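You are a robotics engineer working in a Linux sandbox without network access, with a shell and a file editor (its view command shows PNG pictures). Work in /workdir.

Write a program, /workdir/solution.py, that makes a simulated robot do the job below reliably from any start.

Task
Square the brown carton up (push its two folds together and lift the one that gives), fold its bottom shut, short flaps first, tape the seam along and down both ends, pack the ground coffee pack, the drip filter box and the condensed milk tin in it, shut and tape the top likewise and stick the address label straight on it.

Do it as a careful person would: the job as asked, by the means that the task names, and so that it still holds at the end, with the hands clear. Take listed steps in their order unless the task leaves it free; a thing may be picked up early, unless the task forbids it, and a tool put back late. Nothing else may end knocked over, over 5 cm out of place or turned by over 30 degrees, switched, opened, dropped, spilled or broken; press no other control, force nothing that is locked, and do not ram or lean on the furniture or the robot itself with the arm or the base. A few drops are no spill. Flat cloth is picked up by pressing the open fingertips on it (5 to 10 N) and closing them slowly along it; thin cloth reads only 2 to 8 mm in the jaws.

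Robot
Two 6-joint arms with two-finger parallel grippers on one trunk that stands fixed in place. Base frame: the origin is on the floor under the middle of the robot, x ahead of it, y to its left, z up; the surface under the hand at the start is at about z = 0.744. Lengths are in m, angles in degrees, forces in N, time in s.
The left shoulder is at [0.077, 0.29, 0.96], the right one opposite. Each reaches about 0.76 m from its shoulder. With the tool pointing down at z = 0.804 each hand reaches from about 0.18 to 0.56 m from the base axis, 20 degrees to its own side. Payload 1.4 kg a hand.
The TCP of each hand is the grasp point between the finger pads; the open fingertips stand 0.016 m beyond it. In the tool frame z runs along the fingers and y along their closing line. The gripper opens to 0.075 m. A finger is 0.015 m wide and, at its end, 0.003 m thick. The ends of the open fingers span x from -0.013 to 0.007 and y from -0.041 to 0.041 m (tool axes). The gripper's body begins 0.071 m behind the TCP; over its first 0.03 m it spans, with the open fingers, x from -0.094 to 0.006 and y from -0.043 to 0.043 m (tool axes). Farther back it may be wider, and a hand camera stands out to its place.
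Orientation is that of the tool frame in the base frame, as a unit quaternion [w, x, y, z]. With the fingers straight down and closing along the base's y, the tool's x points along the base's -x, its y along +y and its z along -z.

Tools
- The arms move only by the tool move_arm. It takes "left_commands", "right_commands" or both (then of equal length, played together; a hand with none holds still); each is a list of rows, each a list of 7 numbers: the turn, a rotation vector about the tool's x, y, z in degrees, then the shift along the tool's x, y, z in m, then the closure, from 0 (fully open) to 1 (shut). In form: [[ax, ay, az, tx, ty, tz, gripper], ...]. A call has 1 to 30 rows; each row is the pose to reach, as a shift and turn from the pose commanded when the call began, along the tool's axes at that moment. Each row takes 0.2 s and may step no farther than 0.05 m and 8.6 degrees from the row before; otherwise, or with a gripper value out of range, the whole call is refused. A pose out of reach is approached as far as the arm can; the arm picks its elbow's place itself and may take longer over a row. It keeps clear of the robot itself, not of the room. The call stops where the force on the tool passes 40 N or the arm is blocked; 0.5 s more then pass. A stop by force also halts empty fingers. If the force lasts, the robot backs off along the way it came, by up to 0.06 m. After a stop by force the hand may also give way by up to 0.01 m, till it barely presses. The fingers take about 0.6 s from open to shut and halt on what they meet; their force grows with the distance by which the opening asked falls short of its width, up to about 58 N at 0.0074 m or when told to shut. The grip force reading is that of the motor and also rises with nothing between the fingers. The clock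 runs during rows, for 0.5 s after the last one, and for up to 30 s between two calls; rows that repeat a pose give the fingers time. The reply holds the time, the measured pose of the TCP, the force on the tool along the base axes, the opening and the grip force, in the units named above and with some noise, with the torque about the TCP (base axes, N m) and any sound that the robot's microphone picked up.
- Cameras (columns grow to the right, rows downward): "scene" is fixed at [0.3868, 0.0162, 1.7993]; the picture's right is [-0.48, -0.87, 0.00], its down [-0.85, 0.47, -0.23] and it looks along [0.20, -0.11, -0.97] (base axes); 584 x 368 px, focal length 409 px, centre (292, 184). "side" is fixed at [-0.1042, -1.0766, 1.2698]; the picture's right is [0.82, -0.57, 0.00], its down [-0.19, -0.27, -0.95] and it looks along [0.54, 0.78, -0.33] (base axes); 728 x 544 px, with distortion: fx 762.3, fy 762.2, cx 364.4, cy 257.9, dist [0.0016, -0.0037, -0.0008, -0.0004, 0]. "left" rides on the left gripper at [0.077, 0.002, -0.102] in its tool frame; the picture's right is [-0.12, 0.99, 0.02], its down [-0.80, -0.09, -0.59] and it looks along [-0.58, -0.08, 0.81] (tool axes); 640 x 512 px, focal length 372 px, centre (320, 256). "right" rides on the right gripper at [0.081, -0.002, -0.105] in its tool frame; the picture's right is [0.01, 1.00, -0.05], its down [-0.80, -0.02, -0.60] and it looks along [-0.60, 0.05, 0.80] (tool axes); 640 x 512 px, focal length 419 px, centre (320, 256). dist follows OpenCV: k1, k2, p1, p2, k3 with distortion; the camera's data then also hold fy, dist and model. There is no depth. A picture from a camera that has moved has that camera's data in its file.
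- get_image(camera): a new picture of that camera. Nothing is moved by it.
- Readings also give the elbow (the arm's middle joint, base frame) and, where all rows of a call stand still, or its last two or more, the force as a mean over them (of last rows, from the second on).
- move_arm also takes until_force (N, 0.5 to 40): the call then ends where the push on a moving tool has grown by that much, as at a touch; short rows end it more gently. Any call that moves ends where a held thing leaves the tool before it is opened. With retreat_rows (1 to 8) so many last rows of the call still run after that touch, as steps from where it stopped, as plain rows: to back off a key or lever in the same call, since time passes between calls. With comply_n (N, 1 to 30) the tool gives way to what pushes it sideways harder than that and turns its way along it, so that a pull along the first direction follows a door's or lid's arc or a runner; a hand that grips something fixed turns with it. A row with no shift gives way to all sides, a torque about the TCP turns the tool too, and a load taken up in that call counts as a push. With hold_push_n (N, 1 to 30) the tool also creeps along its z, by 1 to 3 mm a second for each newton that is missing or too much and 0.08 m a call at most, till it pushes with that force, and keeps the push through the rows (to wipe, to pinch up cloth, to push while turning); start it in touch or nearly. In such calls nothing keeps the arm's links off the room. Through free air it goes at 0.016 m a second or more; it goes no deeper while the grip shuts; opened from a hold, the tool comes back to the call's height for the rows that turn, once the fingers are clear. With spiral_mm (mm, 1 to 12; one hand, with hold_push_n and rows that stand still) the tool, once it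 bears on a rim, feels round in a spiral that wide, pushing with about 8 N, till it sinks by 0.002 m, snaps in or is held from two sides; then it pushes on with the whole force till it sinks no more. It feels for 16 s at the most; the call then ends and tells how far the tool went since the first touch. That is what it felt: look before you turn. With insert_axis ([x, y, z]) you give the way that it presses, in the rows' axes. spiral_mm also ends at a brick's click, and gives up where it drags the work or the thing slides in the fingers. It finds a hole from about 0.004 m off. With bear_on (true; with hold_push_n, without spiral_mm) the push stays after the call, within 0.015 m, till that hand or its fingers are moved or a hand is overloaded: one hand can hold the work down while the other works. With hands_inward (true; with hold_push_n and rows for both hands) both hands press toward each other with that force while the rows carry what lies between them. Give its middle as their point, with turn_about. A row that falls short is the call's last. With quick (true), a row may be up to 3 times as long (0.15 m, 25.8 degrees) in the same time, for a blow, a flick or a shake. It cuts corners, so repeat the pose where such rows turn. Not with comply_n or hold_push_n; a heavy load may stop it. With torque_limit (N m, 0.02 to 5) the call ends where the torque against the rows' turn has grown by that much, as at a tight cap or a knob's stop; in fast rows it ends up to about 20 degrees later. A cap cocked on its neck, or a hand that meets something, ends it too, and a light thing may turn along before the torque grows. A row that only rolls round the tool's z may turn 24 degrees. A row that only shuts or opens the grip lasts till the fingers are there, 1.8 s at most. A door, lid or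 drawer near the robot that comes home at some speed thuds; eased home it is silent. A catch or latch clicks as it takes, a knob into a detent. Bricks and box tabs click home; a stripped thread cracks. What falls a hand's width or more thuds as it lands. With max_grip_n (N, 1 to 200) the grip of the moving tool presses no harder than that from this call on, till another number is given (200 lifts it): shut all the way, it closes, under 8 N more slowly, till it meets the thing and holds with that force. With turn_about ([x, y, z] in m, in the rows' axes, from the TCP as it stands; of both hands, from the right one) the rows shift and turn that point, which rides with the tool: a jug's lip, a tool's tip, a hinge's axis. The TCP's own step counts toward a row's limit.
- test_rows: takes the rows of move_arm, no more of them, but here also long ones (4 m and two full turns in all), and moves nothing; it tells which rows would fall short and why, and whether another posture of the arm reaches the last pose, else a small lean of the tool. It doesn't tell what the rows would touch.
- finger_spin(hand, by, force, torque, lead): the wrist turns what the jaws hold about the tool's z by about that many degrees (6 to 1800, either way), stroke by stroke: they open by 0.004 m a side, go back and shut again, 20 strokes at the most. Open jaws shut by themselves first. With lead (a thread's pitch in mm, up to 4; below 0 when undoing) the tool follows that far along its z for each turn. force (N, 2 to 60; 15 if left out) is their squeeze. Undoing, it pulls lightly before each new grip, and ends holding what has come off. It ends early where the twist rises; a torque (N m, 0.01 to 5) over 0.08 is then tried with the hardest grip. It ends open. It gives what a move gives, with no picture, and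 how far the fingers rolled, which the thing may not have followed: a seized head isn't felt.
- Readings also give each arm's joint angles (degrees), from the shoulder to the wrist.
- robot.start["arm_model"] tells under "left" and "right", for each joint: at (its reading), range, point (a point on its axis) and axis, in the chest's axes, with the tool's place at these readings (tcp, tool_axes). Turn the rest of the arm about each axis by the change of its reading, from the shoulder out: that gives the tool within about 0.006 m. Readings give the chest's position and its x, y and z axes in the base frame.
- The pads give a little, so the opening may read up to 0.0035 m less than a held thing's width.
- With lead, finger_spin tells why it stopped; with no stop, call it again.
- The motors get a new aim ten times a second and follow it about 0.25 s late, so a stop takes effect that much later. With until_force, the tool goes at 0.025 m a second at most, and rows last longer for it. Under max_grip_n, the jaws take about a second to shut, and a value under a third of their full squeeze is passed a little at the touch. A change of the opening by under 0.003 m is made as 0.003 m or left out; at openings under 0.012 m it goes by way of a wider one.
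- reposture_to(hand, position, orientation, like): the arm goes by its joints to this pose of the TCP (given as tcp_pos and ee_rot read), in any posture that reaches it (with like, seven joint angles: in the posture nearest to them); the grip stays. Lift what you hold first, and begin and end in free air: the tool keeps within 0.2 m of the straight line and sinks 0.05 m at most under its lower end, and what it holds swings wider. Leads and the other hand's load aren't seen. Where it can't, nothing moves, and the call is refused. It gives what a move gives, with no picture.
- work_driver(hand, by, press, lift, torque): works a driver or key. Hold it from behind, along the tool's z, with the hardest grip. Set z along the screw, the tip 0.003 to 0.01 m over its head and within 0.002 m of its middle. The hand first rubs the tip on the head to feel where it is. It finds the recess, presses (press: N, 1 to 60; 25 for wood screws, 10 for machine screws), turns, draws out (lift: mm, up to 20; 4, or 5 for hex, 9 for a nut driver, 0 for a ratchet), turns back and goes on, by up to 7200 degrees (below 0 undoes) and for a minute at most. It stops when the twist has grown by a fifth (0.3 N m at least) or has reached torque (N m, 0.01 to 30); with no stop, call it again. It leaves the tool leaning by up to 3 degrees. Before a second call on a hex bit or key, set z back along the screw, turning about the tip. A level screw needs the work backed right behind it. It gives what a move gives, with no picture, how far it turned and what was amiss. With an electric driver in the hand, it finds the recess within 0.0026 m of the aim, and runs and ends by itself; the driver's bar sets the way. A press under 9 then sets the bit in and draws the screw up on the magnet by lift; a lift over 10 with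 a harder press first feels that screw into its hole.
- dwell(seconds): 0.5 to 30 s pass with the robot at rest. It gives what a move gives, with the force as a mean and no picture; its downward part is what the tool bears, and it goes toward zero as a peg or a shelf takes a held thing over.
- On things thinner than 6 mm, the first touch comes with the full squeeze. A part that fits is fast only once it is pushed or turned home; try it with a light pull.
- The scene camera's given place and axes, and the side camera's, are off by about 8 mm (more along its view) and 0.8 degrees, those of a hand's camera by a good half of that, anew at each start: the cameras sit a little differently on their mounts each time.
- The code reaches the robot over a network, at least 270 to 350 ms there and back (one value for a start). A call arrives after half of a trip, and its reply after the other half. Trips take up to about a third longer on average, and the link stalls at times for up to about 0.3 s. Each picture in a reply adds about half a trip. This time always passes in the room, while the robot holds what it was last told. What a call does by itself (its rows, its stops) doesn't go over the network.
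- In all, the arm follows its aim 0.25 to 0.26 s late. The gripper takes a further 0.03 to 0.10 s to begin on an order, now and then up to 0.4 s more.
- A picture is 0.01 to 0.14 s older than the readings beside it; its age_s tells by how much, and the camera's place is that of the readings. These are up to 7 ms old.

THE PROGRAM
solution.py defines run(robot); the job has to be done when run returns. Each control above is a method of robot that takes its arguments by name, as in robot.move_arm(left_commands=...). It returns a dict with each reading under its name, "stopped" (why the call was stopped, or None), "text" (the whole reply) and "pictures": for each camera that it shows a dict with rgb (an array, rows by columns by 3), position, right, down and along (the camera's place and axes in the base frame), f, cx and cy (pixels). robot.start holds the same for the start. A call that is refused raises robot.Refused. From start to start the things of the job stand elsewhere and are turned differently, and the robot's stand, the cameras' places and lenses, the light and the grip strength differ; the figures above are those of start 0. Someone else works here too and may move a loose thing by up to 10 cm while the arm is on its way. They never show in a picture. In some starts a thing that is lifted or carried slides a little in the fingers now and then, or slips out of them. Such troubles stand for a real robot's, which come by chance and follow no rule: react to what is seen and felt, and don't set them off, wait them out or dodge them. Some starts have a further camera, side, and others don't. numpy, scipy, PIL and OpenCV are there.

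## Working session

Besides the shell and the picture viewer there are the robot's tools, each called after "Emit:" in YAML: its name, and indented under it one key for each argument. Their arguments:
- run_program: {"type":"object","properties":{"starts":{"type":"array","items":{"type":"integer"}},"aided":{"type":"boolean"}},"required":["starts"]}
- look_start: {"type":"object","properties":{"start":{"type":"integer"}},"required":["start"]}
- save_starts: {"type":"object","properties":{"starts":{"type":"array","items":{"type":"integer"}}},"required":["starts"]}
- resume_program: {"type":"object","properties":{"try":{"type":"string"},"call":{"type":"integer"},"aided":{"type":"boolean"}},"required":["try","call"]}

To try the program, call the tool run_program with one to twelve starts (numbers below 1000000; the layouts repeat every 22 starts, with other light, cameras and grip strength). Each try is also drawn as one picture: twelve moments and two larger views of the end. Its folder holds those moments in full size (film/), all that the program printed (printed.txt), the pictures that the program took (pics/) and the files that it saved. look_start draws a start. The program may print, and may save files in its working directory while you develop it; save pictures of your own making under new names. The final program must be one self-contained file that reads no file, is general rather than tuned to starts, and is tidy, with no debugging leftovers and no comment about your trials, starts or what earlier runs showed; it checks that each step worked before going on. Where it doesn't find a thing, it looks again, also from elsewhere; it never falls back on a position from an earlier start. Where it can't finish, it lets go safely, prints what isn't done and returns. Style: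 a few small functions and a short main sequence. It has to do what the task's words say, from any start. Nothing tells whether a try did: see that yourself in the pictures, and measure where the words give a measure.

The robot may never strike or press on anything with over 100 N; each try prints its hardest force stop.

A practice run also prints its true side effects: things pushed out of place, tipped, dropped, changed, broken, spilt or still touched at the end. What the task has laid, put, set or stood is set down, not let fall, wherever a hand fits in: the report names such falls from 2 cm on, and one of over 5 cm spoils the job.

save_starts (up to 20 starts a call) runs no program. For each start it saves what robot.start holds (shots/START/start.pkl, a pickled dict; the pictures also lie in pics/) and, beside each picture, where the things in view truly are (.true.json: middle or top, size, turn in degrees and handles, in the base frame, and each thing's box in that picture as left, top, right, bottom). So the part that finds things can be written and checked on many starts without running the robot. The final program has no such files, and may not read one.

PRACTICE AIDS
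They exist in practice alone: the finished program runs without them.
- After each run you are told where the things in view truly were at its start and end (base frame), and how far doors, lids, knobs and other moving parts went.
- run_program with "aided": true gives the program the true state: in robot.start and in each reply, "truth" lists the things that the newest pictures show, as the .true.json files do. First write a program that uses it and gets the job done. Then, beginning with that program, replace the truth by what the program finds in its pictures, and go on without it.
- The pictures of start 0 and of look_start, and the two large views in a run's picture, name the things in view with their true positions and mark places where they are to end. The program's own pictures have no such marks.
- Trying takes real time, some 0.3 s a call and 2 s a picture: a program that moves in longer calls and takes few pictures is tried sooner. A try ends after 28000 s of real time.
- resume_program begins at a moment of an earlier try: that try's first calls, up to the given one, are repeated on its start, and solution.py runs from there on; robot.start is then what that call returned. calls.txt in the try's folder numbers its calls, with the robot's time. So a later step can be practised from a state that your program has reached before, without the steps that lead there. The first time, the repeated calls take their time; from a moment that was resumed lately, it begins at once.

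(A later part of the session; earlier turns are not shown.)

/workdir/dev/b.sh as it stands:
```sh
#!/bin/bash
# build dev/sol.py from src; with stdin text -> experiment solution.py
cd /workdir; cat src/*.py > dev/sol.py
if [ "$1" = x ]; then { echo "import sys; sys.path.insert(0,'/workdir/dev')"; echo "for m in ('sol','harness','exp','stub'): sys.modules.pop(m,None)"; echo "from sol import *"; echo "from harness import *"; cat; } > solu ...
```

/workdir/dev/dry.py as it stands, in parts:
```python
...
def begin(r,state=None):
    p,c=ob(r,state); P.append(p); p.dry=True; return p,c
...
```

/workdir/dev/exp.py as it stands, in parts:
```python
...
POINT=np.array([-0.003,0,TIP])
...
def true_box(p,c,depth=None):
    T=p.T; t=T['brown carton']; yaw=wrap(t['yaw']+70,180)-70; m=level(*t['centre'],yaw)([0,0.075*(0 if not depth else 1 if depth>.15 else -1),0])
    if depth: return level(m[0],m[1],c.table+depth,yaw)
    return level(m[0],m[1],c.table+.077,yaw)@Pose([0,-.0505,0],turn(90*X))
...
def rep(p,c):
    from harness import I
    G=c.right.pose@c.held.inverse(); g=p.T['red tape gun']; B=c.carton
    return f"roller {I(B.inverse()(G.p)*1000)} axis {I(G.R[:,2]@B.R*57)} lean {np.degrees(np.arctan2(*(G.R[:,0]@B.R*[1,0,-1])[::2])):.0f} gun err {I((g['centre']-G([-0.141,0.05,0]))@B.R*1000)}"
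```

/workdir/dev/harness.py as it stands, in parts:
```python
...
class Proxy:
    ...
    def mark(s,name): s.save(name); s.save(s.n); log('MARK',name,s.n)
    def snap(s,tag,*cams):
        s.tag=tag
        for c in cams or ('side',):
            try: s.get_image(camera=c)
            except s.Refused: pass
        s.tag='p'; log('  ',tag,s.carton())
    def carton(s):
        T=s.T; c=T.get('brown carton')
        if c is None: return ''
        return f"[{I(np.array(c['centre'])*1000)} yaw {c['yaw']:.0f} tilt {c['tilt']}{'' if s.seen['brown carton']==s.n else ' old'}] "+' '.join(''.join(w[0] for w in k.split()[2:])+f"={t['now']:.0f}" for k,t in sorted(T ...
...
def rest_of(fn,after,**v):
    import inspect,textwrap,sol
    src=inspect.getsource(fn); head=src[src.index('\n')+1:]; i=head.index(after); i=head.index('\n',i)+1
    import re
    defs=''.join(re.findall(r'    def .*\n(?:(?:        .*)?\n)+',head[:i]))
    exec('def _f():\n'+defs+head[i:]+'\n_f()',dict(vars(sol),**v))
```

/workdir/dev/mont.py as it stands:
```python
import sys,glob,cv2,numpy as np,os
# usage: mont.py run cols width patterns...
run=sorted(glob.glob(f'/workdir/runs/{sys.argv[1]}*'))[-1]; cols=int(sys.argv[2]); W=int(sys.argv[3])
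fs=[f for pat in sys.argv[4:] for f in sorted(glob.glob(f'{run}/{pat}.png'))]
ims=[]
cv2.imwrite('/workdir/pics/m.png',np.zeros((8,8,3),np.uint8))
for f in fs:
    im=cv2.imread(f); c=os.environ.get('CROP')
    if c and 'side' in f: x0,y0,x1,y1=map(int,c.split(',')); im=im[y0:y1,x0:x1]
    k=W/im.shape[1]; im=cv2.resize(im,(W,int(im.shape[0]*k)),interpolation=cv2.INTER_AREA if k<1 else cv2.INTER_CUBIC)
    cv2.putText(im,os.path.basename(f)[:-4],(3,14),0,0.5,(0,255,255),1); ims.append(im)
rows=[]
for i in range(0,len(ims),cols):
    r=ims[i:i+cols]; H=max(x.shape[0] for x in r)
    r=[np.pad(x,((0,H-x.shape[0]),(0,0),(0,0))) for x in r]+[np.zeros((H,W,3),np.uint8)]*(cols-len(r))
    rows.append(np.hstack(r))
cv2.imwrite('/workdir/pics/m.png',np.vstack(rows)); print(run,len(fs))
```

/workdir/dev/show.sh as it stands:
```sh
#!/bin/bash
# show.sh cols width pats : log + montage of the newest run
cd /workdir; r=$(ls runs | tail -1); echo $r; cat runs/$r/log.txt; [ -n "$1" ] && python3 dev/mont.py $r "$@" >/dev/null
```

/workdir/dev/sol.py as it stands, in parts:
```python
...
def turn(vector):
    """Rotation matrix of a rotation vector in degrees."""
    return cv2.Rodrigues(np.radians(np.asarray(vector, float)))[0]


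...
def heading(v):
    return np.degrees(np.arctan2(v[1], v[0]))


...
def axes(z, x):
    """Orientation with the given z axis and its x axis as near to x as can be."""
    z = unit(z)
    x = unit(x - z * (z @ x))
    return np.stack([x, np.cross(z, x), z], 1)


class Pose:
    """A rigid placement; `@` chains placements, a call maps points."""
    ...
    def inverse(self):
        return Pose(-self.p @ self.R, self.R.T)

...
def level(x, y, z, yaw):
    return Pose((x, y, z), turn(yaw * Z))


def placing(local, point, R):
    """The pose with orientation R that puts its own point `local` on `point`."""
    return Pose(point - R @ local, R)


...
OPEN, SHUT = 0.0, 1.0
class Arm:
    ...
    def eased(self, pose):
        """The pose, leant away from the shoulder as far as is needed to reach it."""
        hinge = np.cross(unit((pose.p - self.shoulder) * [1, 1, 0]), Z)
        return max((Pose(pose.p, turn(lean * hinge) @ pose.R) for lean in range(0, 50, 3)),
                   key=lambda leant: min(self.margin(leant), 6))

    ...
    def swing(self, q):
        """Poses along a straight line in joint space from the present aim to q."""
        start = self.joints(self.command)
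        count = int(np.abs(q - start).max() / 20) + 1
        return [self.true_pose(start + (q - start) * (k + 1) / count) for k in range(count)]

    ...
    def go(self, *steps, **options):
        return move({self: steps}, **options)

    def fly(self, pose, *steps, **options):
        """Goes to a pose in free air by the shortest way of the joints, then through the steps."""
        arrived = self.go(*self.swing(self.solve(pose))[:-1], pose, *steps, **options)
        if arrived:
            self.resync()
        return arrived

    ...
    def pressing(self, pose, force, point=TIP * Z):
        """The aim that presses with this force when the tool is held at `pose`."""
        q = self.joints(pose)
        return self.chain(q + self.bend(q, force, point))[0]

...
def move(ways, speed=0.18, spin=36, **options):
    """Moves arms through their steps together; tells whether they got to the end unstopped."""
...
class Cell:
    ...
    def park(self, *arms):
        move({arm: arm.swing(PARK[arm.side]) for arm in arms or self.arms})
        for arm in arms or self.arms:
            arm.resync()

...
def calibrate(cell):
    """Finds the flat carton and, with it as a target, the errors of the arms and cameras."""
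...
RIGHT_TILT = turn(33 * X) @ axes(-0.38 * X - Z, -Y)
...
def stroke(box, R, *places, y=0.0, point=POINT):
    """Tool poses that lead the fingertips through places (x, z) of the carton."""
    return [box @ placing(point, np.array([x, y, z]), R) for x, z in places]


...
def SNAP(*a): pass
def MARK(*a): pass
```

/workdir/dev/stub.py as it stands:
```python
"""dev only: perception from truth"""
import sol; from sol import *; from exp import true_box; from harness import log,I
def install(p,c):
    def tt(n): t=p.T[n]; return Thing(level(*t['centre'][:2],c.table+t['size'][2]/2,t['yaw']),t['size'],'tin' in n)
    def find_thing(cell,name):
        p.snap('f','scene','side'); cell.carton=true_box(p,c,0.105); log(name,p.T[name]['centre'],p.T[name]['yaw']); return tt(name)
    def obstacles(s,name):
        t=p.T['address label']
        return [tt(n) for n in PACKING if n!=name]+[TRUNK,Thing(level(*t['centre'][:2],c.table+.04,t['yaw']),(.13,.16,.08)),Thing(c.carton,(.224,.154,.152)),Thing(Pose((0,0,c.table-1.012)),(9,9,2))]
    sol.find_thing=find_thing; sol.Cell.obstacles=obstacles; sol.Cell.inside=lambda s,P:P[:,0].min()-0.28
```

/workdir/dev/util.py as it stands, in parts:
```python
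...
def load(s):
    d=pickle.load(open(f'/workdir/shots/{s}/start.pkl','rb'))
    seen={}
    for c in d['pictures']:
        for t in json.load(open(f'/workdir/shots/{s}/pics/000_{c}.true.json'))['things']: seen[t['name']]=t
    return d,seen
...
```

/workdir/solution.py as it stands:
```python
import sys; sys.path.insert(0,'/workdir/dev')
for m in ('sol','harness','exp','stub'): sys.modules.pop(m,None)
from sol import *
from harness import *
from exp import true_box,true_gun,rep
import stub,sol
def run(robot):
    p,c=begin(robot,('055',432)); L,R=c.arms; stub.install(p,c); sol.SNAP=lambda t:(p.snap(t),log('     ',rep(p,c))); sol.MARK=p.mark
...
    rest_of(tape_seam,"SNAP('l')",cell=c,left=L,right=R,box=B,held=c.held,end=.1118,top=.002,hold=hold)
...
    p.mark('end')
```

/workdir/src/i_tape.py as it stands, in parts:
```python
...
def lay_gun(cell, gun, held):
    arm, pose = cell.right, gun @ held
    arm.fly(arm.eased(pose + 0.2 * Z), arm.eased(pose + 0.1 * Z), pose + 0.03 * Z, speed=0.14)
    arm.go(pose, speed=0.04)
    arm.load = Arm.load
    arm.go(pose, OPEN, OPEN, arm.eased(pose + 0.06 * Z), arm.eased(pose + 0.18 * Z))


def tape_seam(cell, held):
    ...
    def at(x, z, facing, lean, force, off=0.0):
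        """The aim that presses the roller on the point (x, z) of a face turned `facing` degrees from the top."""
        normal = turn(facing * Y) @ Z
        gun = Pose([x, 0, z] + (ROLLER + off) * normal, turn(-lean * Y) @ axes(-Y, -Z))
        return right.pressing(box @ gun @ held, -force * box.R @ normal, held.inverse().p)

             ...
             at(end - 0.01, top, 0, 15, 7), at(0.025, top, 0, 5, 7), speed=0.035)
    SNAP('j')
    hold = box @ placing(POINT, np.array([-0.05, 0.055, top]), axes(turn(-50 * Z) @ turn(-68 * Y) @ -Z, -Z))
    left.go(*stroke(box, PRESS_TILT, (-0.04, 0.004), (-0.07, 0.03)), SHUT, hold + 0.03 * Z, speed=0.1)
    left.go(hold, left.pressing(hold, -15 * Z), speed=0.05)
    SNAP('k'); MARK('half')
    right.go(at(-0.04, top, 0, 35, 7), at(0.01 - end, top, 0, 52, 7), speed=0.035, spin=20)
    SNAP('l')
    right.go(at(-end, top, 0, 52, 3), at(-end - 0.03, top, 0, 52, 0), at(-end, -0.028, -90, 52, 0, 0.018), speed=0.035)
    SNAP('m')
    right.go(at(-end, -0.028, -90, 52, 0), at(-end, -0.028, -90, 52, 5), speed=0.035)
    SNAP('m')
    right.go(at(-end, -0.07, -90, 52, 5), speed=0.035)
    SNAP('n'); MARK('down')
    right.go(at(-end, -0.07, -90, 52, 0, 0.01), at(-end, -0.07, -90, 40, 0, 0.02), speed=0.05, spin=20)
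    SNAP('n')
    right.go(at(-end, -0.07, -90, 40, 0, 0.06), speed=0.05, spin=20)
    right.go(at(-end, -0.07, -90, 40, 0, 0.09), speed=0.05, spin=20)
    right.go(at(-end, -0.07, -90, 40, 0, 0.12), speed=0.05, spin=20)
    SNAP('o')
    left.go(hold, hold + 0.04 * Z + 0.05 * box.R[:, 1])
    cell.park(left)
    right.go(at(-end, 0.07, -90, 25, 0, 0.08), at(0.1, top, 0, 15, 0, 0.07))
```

```bash
cd /workdir && python3 - <<'E'
s=open('/workdir/src/i_tape.py').read()
a=s.index("    right.go(at(-end, top, 0, 52, 3)"); b=s.index("    SNAP('o')")
s=s[:a]+'''    right.go(at(-end, top, 0, 55, 3), at(-end - 0.03, top, 0, 58, 0), at(-end, -0.028, -90, 62, 0, 0.018),
             at(-end, -0.028, -90, 62, 0), at(-end, -0.028, -90, 62, 5), speed=0.035)
    SNAP('m')
    right.go(at(-end, -0.066, -90, 62, 5), speed=0.035)
    SNAP('n'); MARK('down')
    right.go(at(-end, -0.072, -90, 45, 4), at(-end, -0.072, -90, 40, 0), speed=0.05, spin=15)
    SNAP('n')
    right.go(at(-end, -0.06, -90, 35, 0, 0.04), at(-end, 0.06, -90, 25, 0, 0.06), speed=0.08, spin=20)
'''+s[b:]
s=s.replace("right.go(at(-end, 0.07, -90, 25, 0, 0.08), at(0.1","right.go(at(0.1")
open('/workdir/src/i_tape.py','w').write(s)
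E
dev/b.sh x <<'E'
from exp import true_box,true_gun,rep
import stub,sol
def run(robot):
    p,c=begin(robot,('055',432)); L,R=c.arms; stub.install(p,c); sol.SNAP=lambda t:(p.snap(t),log('     ',rep(p,c))); sol.MARK=p.mark
    R.load=(5.6,R.load[1]); B=c.carton; hold=B@placing(POINT,np.array([-0.05,0.055,.002]),axes(turn(-50*Z)@turn(-68*Y)@-Z,-Z))
    rest_of(tape_seam,"SNAP('l')",cell=c,left=L,right=R,box=B,held=c.held,end=.1118,top=.002,hold=hold)
    lay_gun(c,level(.483,-.492,c.table+.029,56)@Pose([.141,-.05,0]),c.held); c.park(R); p.mark('taped')
    L.fly(L.eased(B@Pose([-.23,0,.02],axes(X*.35-Z,-X))),OPEN); p.snap('z','left')
    t=p.T['address label']; F=level(*t['centre'][:2],c.table+.075,t['yaw'])
    P=F@Pose([0,-.056,0],turn(-25*X)@axes(Y,-X))
    L.fly(P@Pose(-.07*Z)+.08*Z,0.5,P@Pose(-.05*Z)); p.snap('a','left','side'); p.mark('pre')
    L.go(P+0.003*Z,SHUT,SHUT,speed=.04); p.snap('b','left','side')
    L.go(L.aim-F.R[:,1]*.03+.01*Z,speed=.03); p.snap('c','left','side')
    L.go(L.aim-F.R[:,1]*.03+.06*Z,speed=.03); p.snap('d','left','side')
    p.mark('end')
E
python3 dev/dry.py
```

```text
TRUNK call 433 right row 15 of 22 15
TRUNK call 435 right row 5 of 6 -4
TRUNK call 437 right row 0 of 11 3
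dry ok 463
```

Emit:
resume_program:
  try: "055_start3"
  call: 432
  aided: true

```text
start 3: the program ran to its end; ended at 1034 s after 31 calls; force stops 0; side effects: parcel phin broken; parcel label is still touched; picture: runs/058_start3/film.png
truly, at the start (base frame, m): brown carton middle [0.365, -0.091, 0.751], turned -83.0 degrees; ground coffee pack middle [0.311, 0.262, 0.77], turned -73.0 degrees; brown carton inside top [0.32, -0.096, 0.827], turned -83.0 degrees; drip filter box middle [0.309, 0.133, 0.784], turned -24.0 degrees; condensed milk tin middle [0.382, 0.287, 0.777], turned -39.0 degrees; address label middle [0.615, 0.224, 0.824], turned -56.0 degrees; brown carton left bottom flap middle [0.276, -0.066, 0.757], turned to 0.0 degrees (shut 90.0, open 0.0); brown carton front bottom flap middle [0.276, -0.102, 0.751], turned to 0.0 degrees (shut 90.0, open 0.0); brown carton left wall middle [0.36, -0.056, 0.757], turned to 2.0 degrees (shut 90.0, open 0.0); brown carton left top flap middle [0.445, -0.046, 0.757], turned to 0.0 degrees (shut 90.0, open 0.0); brown carton back bottom flap middle [0.295, -0.251, 0.76], turned to 0.0 degrees (shut 90.0, open 0.0); brown carton front top flap middle [0.453, -0.08, 0.751], turned to 0.0 degrees (shut 90.0, open 0.0); brown carton back wall middle [0.383, -0.24, 0.76], turned to 178.0 degrees (shut 90.0, open 0.0); brown carton right bottom flap middle [0.303, -0.285, 0.753], turned to -0.0 degrees (shut 90.0, open 0.0); brown carton right wall middle [0.387, -0.275, 0.753], turned to 2.0 degrees (shut 90.0, open 0.0); brown carton back top flap middle [0.471, -0.229, 0.76], turned to 0.0 degrees (shut 90.0, open 0.0)
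truly, at the end (base frame, m): brown carton middle [0.49, -0.199, 0.801], turned -55.0 degrees; condensed milk tin middle [0.41, 0.296, 0.777], turned -39.0 degrees; address label middle [0.556, 0.187, 0.867], turned -55.0 degrees; label feeder middle [0.636, 0.239, 0.786], turned -56.0 degrees; brown carton back top flap middle [0.395, -0.266, 0.852], turned to 90.2 degrees (shut 90.0, open 0.0); brown carton back wall middle [0.364, -0.288, 0.801], turned to 90.1 degrees (shut 90.0, open 0.0); brown carton left top flap middle [0.384, -0.184, 0.848], turned to 89.8 degrees (shut 90.0, open 0.0); brown carton left wall middle [0.362, -0.153, 0.801], turned to 89.9 degrees (shut 90.0, open 0.0); brown carton right top flap middle [0.47, -0.304, 0.848], turned to 89.8 degrees (shut 90.0, open 0.0); brown carton front top flap middle [0.459, -0.221, 0.853], turned to 88.6 degrees (shut 90.0, open 0.0); leaflet middle [0.808, -0.112, 0.882], turned -94.0 degrees; brown carton back bottom flap middle [0.395, -0.266, 0.751], turned to 90.0 degrees (shut 90.0, open 0.0); brown carton right wall middle [0.492, -0.335, 0.801], turned to 89.9 degrees (shut 90.0, open 0.0)
truly, parts that move: brown carton left bottom flap turns from 90 (shut) to 0 (open) degrees: 0 at the start, 0 to 0 on the way, 0 at the end; brown carton front bottom flap turns from 90 (shut) to 0 (open) degrees: 0 at the start, 0 to 0 on the way, 0 at the end; brown carton left wall turns from 90 (shut) to 0 (open) degrees: 2 at the start, 2 to 89.9 on the way, 89.9 at the end; brown carton left top flap turns from 90 (shut) to 0 (open) degrees: 0 at the start, 0 to 89.9 on the way, 89.8 at the end; brown carton back bottom flap turns from 90 (shut) to 0 (open) degrees: 0 at the start, 0 to 90 on the way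, 90 at the end; brown carton front top flap turns from 90 (shut) to 0 (open) degrees: 0 at the start, 0 to 88.6 on the way, 88.6 at the end; brown carton back wall turns from 90 (shut) to 0 (open) degrees: 178 at the start, 90.1 to 178 on the way, 90.1 at the end; brown carton right bottom flap turns from 90 (shut) to 0 (open) degrees: -0 at the start, -0 to -0 on the way, -0 at the end
```

```bash
cd /workdir && CROP=290,140,530,332 dev/show.sh 5 330 '*_[a-d]_left' '*z_left' '*_[a-d]_side' | sed 's/btf.*//'
```

```text
058_start3
#433 r 271,-4,946 d=-3,13,2/6 F=-4,7,-2 g=22 heard: rip
   m [487,-196,801 yaw -56 tilt 90] 
      roller -115,-4,-20 axis -1,-57,0 lean 64 gun err -10,-3,4
#435 r 272,-5,909 d=-1,12,3/4 F=-7,3,1 g=22 heard: rip, snap, rip
   n [490,-199,801 yaw -55 tilt 90] 
      roller -110,-4,-52 axis -1,-57,1 lean 66 gun err -9,-3,4
MARK down 436
#437 r 303,-48,955 d=2,0,3/1 F=1,5,-4 g=22
   n [490,-199,801 yaw -55 tilt 90] 
      roller -120,2,-67 axis 0,-57,0 lean 41 gun err -9,-2,5
#439 r 297,-38,1112 d=2,0,8/1 F=0,1,-7 g=22 heard: snap
   o [490,-199,801 yaw -55 tilt 90] 
      roller -183,6,68 axis 0,-57,-1 lean 25 gun err -10,-4,3
#441 l 494,-128,901 d=4,-4,8/2 F=-6,3,-1 g=0
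#442 l 240,294,1089 d=0,-1,0/0 F=0,-1,2 g=0
#443 repos l 239,296,1088  F=0,0,-1 g=0
#444 r 475,-306,1141 d=2,-4,6/3 F=-3,1,-7 g=22
#445 r 467,-549,950 d=2,1,6/1 F=0,0,-2 g=22
#446 r 468,-548,805 d=2,3,6/1 F=0,1,-2 g=22
#447 r 468,-549,774 d=3,2,5/1 F=-1,0,-3 g=22
#448 r 465,-551,950 d=0,-1,1/0 F=4,-3,0 g=75
#449 r 213,-355,1109 d=0,0,0/0 F=0,0,2 g=75
MARK taped 449
#450 l 297,-48,872 d=1,1,2/1 F=-2,3,0 g=75
   z [490,-199,801 yaw -55 tilt 90] 
#452 l 529,169,841 d=-2,2,-1/1 F=0,0,2 g=37
   a [490,-199,801 yaw -55 tilt 90] 
MARK pre 454
#455 l 571,194,829 d=2,1,6/1 F=-6,2,4 g=0
   b [490,-199,801 yaw -55 tilt 90] 
#458 l 544,175,833 d=0,-1,0/0 F=3,-1,-3 g=0
   c [490,-199,801 yaw -55 tilt 90] 
#461 l 519,159,892 d=0,0,-1/0 F=1,2,-3 g=0
   d [490,-199,801 yaw -55 tilt 90] 
MARK end 463
```

View /workdir/pics/m.png

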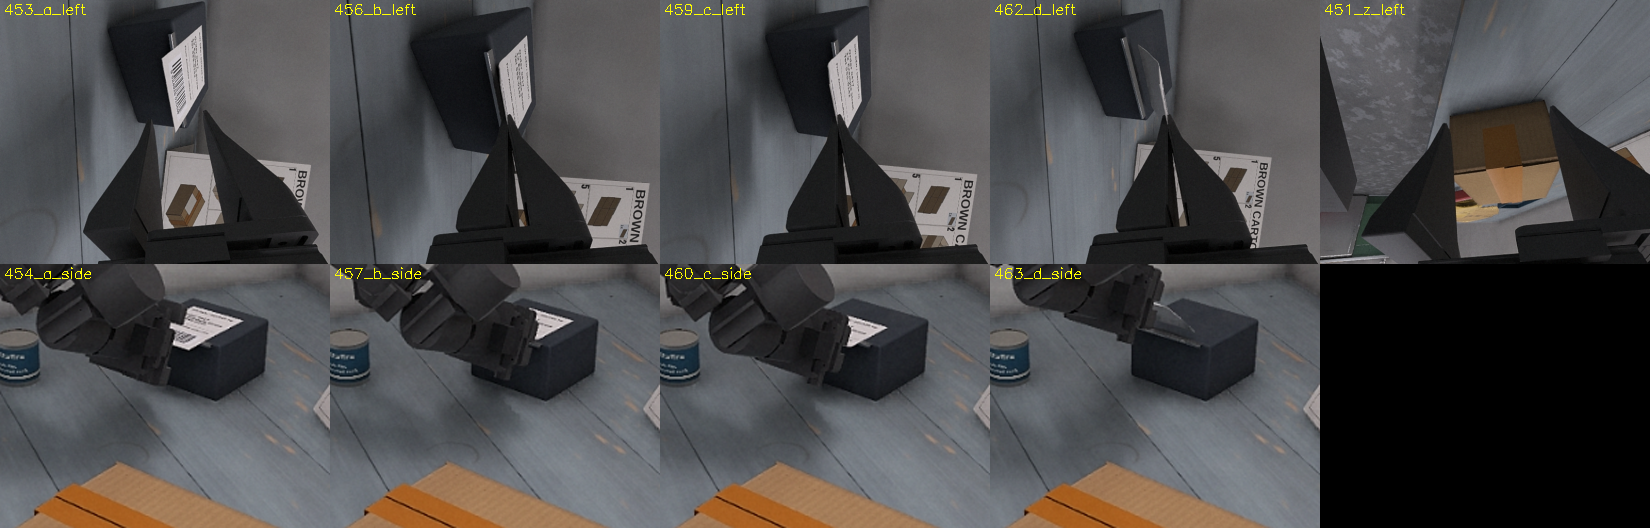

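```bash
cd /workdir
sed -i 's/-90, 62,/-90, 53,/g; s/-0.066, -90/-0.07, -90/; s/top, 0, 58, 0/top, 0, 53, 0/; s/top, 0, 55, 3/top, 0, 53, 3/' src/i_tape.py
dev/b.sh x <<'E'
from exp import true_box
def run(robot):
    p,c=begin(robot,('058',463)); L,R=c.arms; B=c.carton=true_box(p,c,.105)
    def snap(t,*k):
        p.snap(t,*k); l=p.T['address label']; log('    label',I(B.inverse()(l['centre'])*1000),l['yaw']-heading(B.R[:,0])+90,l['tilt'],I((np.array(l['foot_top_z'])-B.p[2])*1000))
    F=B@level(0,.03,.002,-90)
    def at(a,r=.099,up=0,tilt=27): return F@placing(POINT,np.array([0,.057,up])+turn(-a*X)@Y*-r,turn(-tilt*X)@axes(Y,-X))
    L.go(L.aim+.08*Z); L.fly(at(35,up=.04)); snap('a','side','left','scene')
    L.go(at(35),speed=.03); snap('b')
    L.go(at(25),at(15),speed=.03); snap('b')
    L.go(at(8),at(4),speed=.03); snap('b','side','left'); p.mark('laid')
    S=lambda *a:[R.eased(x) for x in stroke(B,RIGHT_TILT,*a,y=.03)]
    a,b=S((.04,.06),(.04,.004)); R.fly(a,SHUT); R.go(b,R.pressing(b,-5*Z),speed=.04); snap('c'); p.mark('held')
    L.go(.85,.85,L.aim-.04*B.R[:,0],speed=.03); snap('d','side','left')
    c.park(L)
    R.go(R.pressing(S((-.052,.004))[0],-5*Z),speed=.03); snap('e')
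    R.go(*S((-.052,.05))); c.park(R); snap('f'); p.mark('end')
E
python3 dev/dry.py
```

```text
dry ok 487
```

Emit:
resume_program:
  try: "058_start3"
  call: 463
  aided: true

```text
start 3: the program ran to its end; ended at 1074 s after 24 calls; force stops 0; side effects: parcel phin broken; picture: runs/059_start3/film.png
truly, at the start (base frame, m): brown carton middle [0.365, -0.091, 0.751], turned -83.0 degrees; ground coffee pack middle [0.311, 0.262, 0.77], turned -73.0 degrees; brown carton inside top [0.32, -0.096, 0.827], turned -83.0 degrees; drip filter box middle [0.309, 0.133, 0.784], turned -24.0 degrees; condensed milk tin middle [0.382, 0.287, 0.777], turned -39.0 degrees; address label middle [0.615, 0.224, 0.824], turned -56.0 degrees; brown carton left bottom flap middle [0.276, -0.066, 0.757], turned to 0.0 degrees (shut 90.0, open 0.0); brown carton front bottom flap middle [0.276, -0.102, 0.751], turned to 0.0 degrees (shut 90.0, open 0.0); brown carton left wall middle [0.36, -0.056, 0.757], turned to 2.0 degrees (shut 90.0, open 0.0); brown carton left top flap middle [0.445, -0.046, 0.757], turned to 0.0 degrees (shut 90.0, open 0.0); brown carton back bottom flap middle [0.295, -0.251, 0.76], turned to 0.0 degrees (shut 90.0, open 0.0); brown carton front top flap middle [0.453, -0.08, 0.751], turned to 0.0 degrees (shut 90.0, open 0.0); brown carton back wall middle [0.383, -0.24, 0.76], turned to 178.0 degrees (shut 90.0, open 0.0); brown carton right bottom flap middle [0.303, -0.285, 0.753], turned to -0.0 degrees (shut 90.0, open 0.0); brown carton right wall middle [0.387, -0.275, 0.753], turned to 2.0 degrees (shut 90.0, open 0.0); brown carton back top flap middle [0.471, -0.229, 0.76], turned to 0.0 degrees (shut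 90.0, open 0.0)
truly, at the end (base frame, m): brown carton middle [0.457, -0.133, 0.801], turned -54.0 degrees; ground coffee pack middle [0.43, -0.15, 0.777], turned -53.0 degrees; condensed milk tin middle [0.41, 0.296, 0.777], turned -39.0 degrees; address label middle [0.418, -0.159, 0.856], turned -144.0 degrees; brown carton back top flap middle [0.364, -0.202, 0.852], turned to 90.0 degrees (shut 90.0, open 0.0); brown carton back wall middle [0.333, -0.224, 0.801], turned to 90.1 degrees (shut 90.0, open 0.0); brown carton right top flap middle [0.439, -0.238, 0.848], turned to 89.7 degrees (shut 90.0, open 0.0); brown carton left top flap middle [0.351, -0.119, 0.848], turned to 89.7 degrees (shut 90.0, open 0.0); brown carton front top flap middle [0.426, -0.156, 0.853], turned to 88.6 degrees (shut 90.0, open 0.0); brown carton right wall middle [0.461, -0.269, 0.801], turned to 89.9 degrees (shut 90.0, open 0.0); brown carton back bottom flap middle [0.364, -0.202, 0.751], turned to 90.0 degrees (shut 90.0, open 0.0); brown carton left wall middle [0.329, -0.089, 0.801], turned to 89.9 degrees (shut 90.0, open 0.0)
truly, parts that move: brown carton left bottom flap turns from 90 (shut) to 0 (open) degrees: 0 at the start, 0 to 89.7 on the way, 89.7 at the end; brown carton front bottom flap turns from 90 (shut) to 0 (open) degrees: 0 at the start, 0 to 0 on the way, 0 at the end; brown carton left wall turns from 90 (shut) to 0 (open) degrees: 2 at the start, 2 to 89.9 on the way, 89.9 at the end; brown carton left top flap turns from 90 (shut) to 0 (open) degrees: 0 at the start, 0 to 89.9 on the way, 89.7 at the end; brown carton back bottom flap turns from 90 (shut) to 0 (open) degrees: 0 at the start, 0 to 90 on the way, 90 at the end; brown carton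 front top flap turns from 90 (shut) to 0 (open) degrees: 0 at the start, 0 to 88.6 on the way, 88.6 at the end; brown carton back wall turns from 90 (shut) to 0 (open) degrees: 178 at the start, 90.1 to 178 on the way, 90.1 at the end; brown carton right bottom flap turns from 90 (shut) to 0 (open) degrees: -0 at the start, -0 to -0 on the way, -0 at the end
```

```bash
cd /workdir && CROP=270,200,550,424 dev/show.sh 5 330 '*_side' '*_[bd]_left' | sed 's/btf.*//'
```

```text
059_start3
#464 l 521,158,972 d=2,-1,-1/1 F=1,0,-3 g=0
#465 l 433,-191,953 d=0,0,-3/0 F=-3,5,0 g=0
   a [490,-199,801 yaw -55 tilt 90] 
    label 8,27,76 0.0 40 41,110
#469 l 431,-191,914 d=-2,0,-2/1 F=-1,0,3 g=0
   b [490,-199,801 yaw -55 tilt 90] 
    label 8,27,38 0.0 37 5,70
#471 l 424,-180,884 d=-1,0,-1/1 F=0,1,2 g=0
   b [490,-199,801 yaw -55 tilt 90] 
    label 2,27,23 0.0 18 5,41
#473 l 422,-178,867 d=-1,-1,1/1 F=-1,1,2 g=0
   b [490,-200,801 yaw -55 tilt 90] 
    label 1,27,14 0.0 1 5,23
MARK laid 475
#476 r 473,-269,921 d=3,0,0/1 F=-3,1,-1 g=0
#477 r 467,-268,864 d=0,4,6/2 F=-3,0,12 g=0
   c [490,-200,801 yaw -55 tilt 90] 
    label 1,27,14 0.0 1 4,24
MARK held 478
#479 l 401,-143,865 d=1,1,-1/1 F=2,-3,-2 g=11
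   d [490,-200,801 yaw -55 tilt 90] 
    label -2,27,6 0.0 1 4,8
#482 l 245,294,1090 d=4,-1,3/1 F=0,-1,-2 g=11
#483 r 433,-198,865 d=20,0,7/5 F=5,-5,9 g=0
   e [457,-133,801 yaw -54 tilt 90] 
    label -74,39,6 1.0 1 4,8
#485 r 422,-193,911 d=4,0,0/1 F=1,1,-2 g=0
#486 r 216,-356,1113 d=3,-1,4/1 F=-1,1,-2 g=0
   f [457,-133,801 yaw -54 tilt 90] 
    label -74,39,6 1.0 1 4,8
MARK end 487
```

View /workdir/pics/m.png

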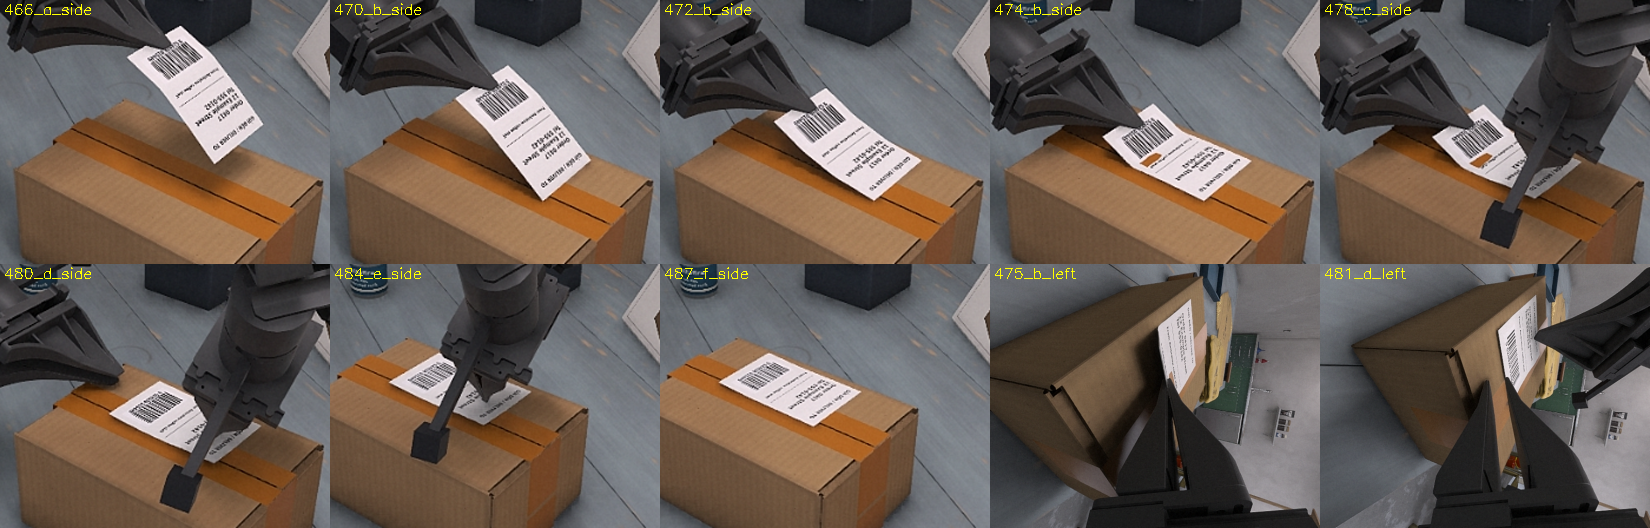

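```bash
cd /workdir
python3 -c "
import cv2; print(cv2.imread('pics/all_ortho.png').shape, cv2.imread('pics/all_scene.png').shape)"
```

```text
(1390, 1945, 3) (1920, 1980, 3)
```

View /workdir/pics/all_ortho.png

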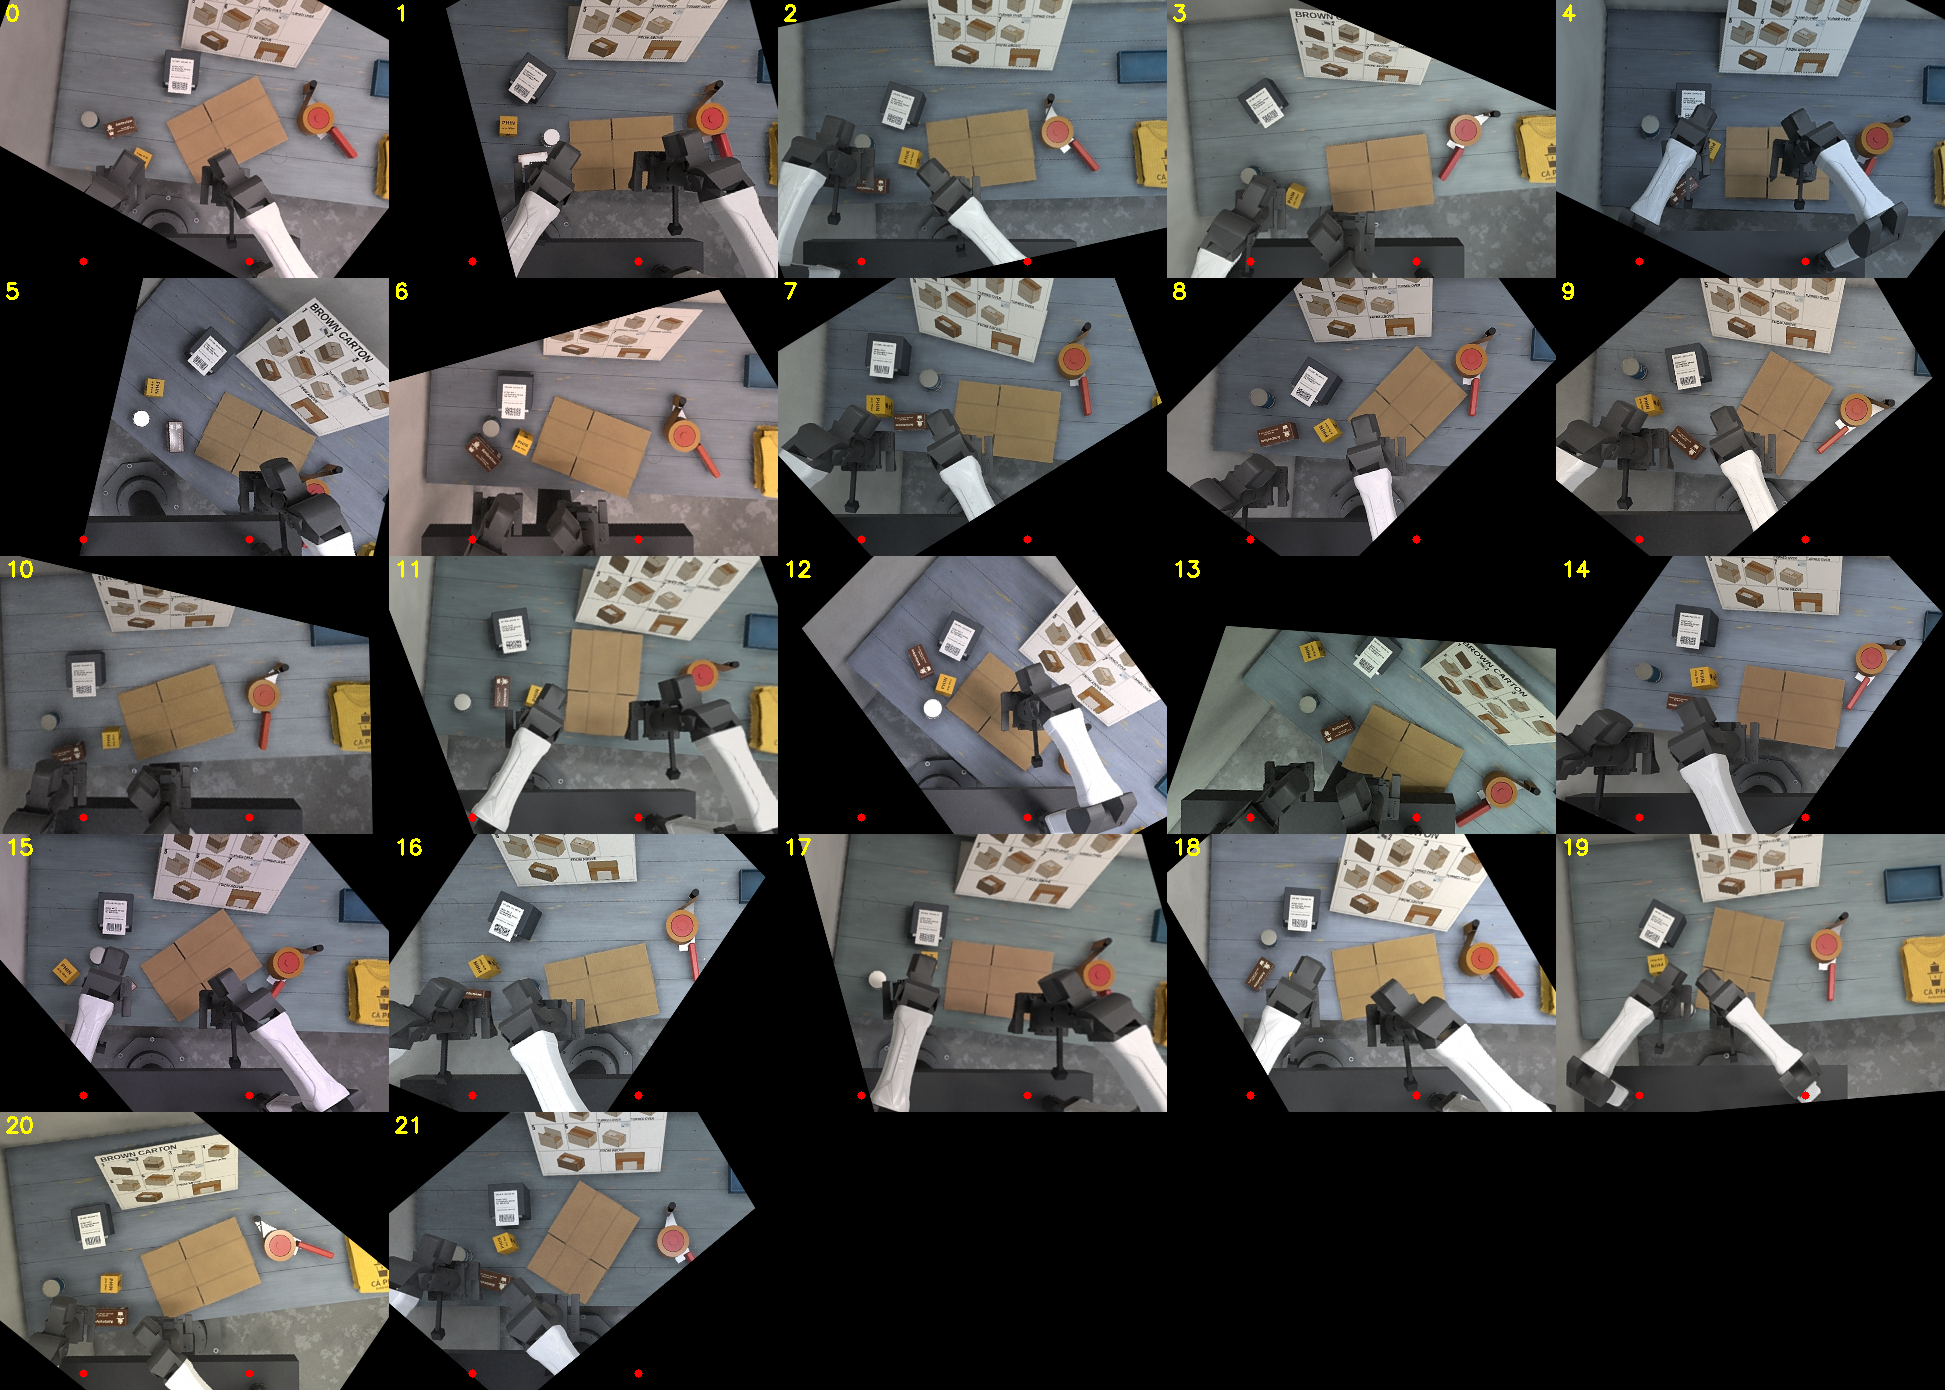

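```bash
cd /workdir && dev/b.sh x <<'E'
def run(robot):
    p,c=begin(robot); L,R=c.arms; t=time.process_time()
    calibrate(c); p.mark('cal'); log('cpu',time.process_time()-t)
    p.snap('s','scene')
    for a,b in ((18,45),(45,-25)):
        move({L:L.swing(np.array([a,-30,108,80,90,0.]))+[OPEN],R:R.swing(np.array([b,-30,108,80,90,0.]))+[OPEN]}); p.snap('s','left','right')
    c.park(); p.mark('end')
    t=p.T['brown carton']; print(I((c.carton.p-[*t['centre'][:2],t['foot_top_z'][0]])*1000))
E
```

```text
(no output)
```

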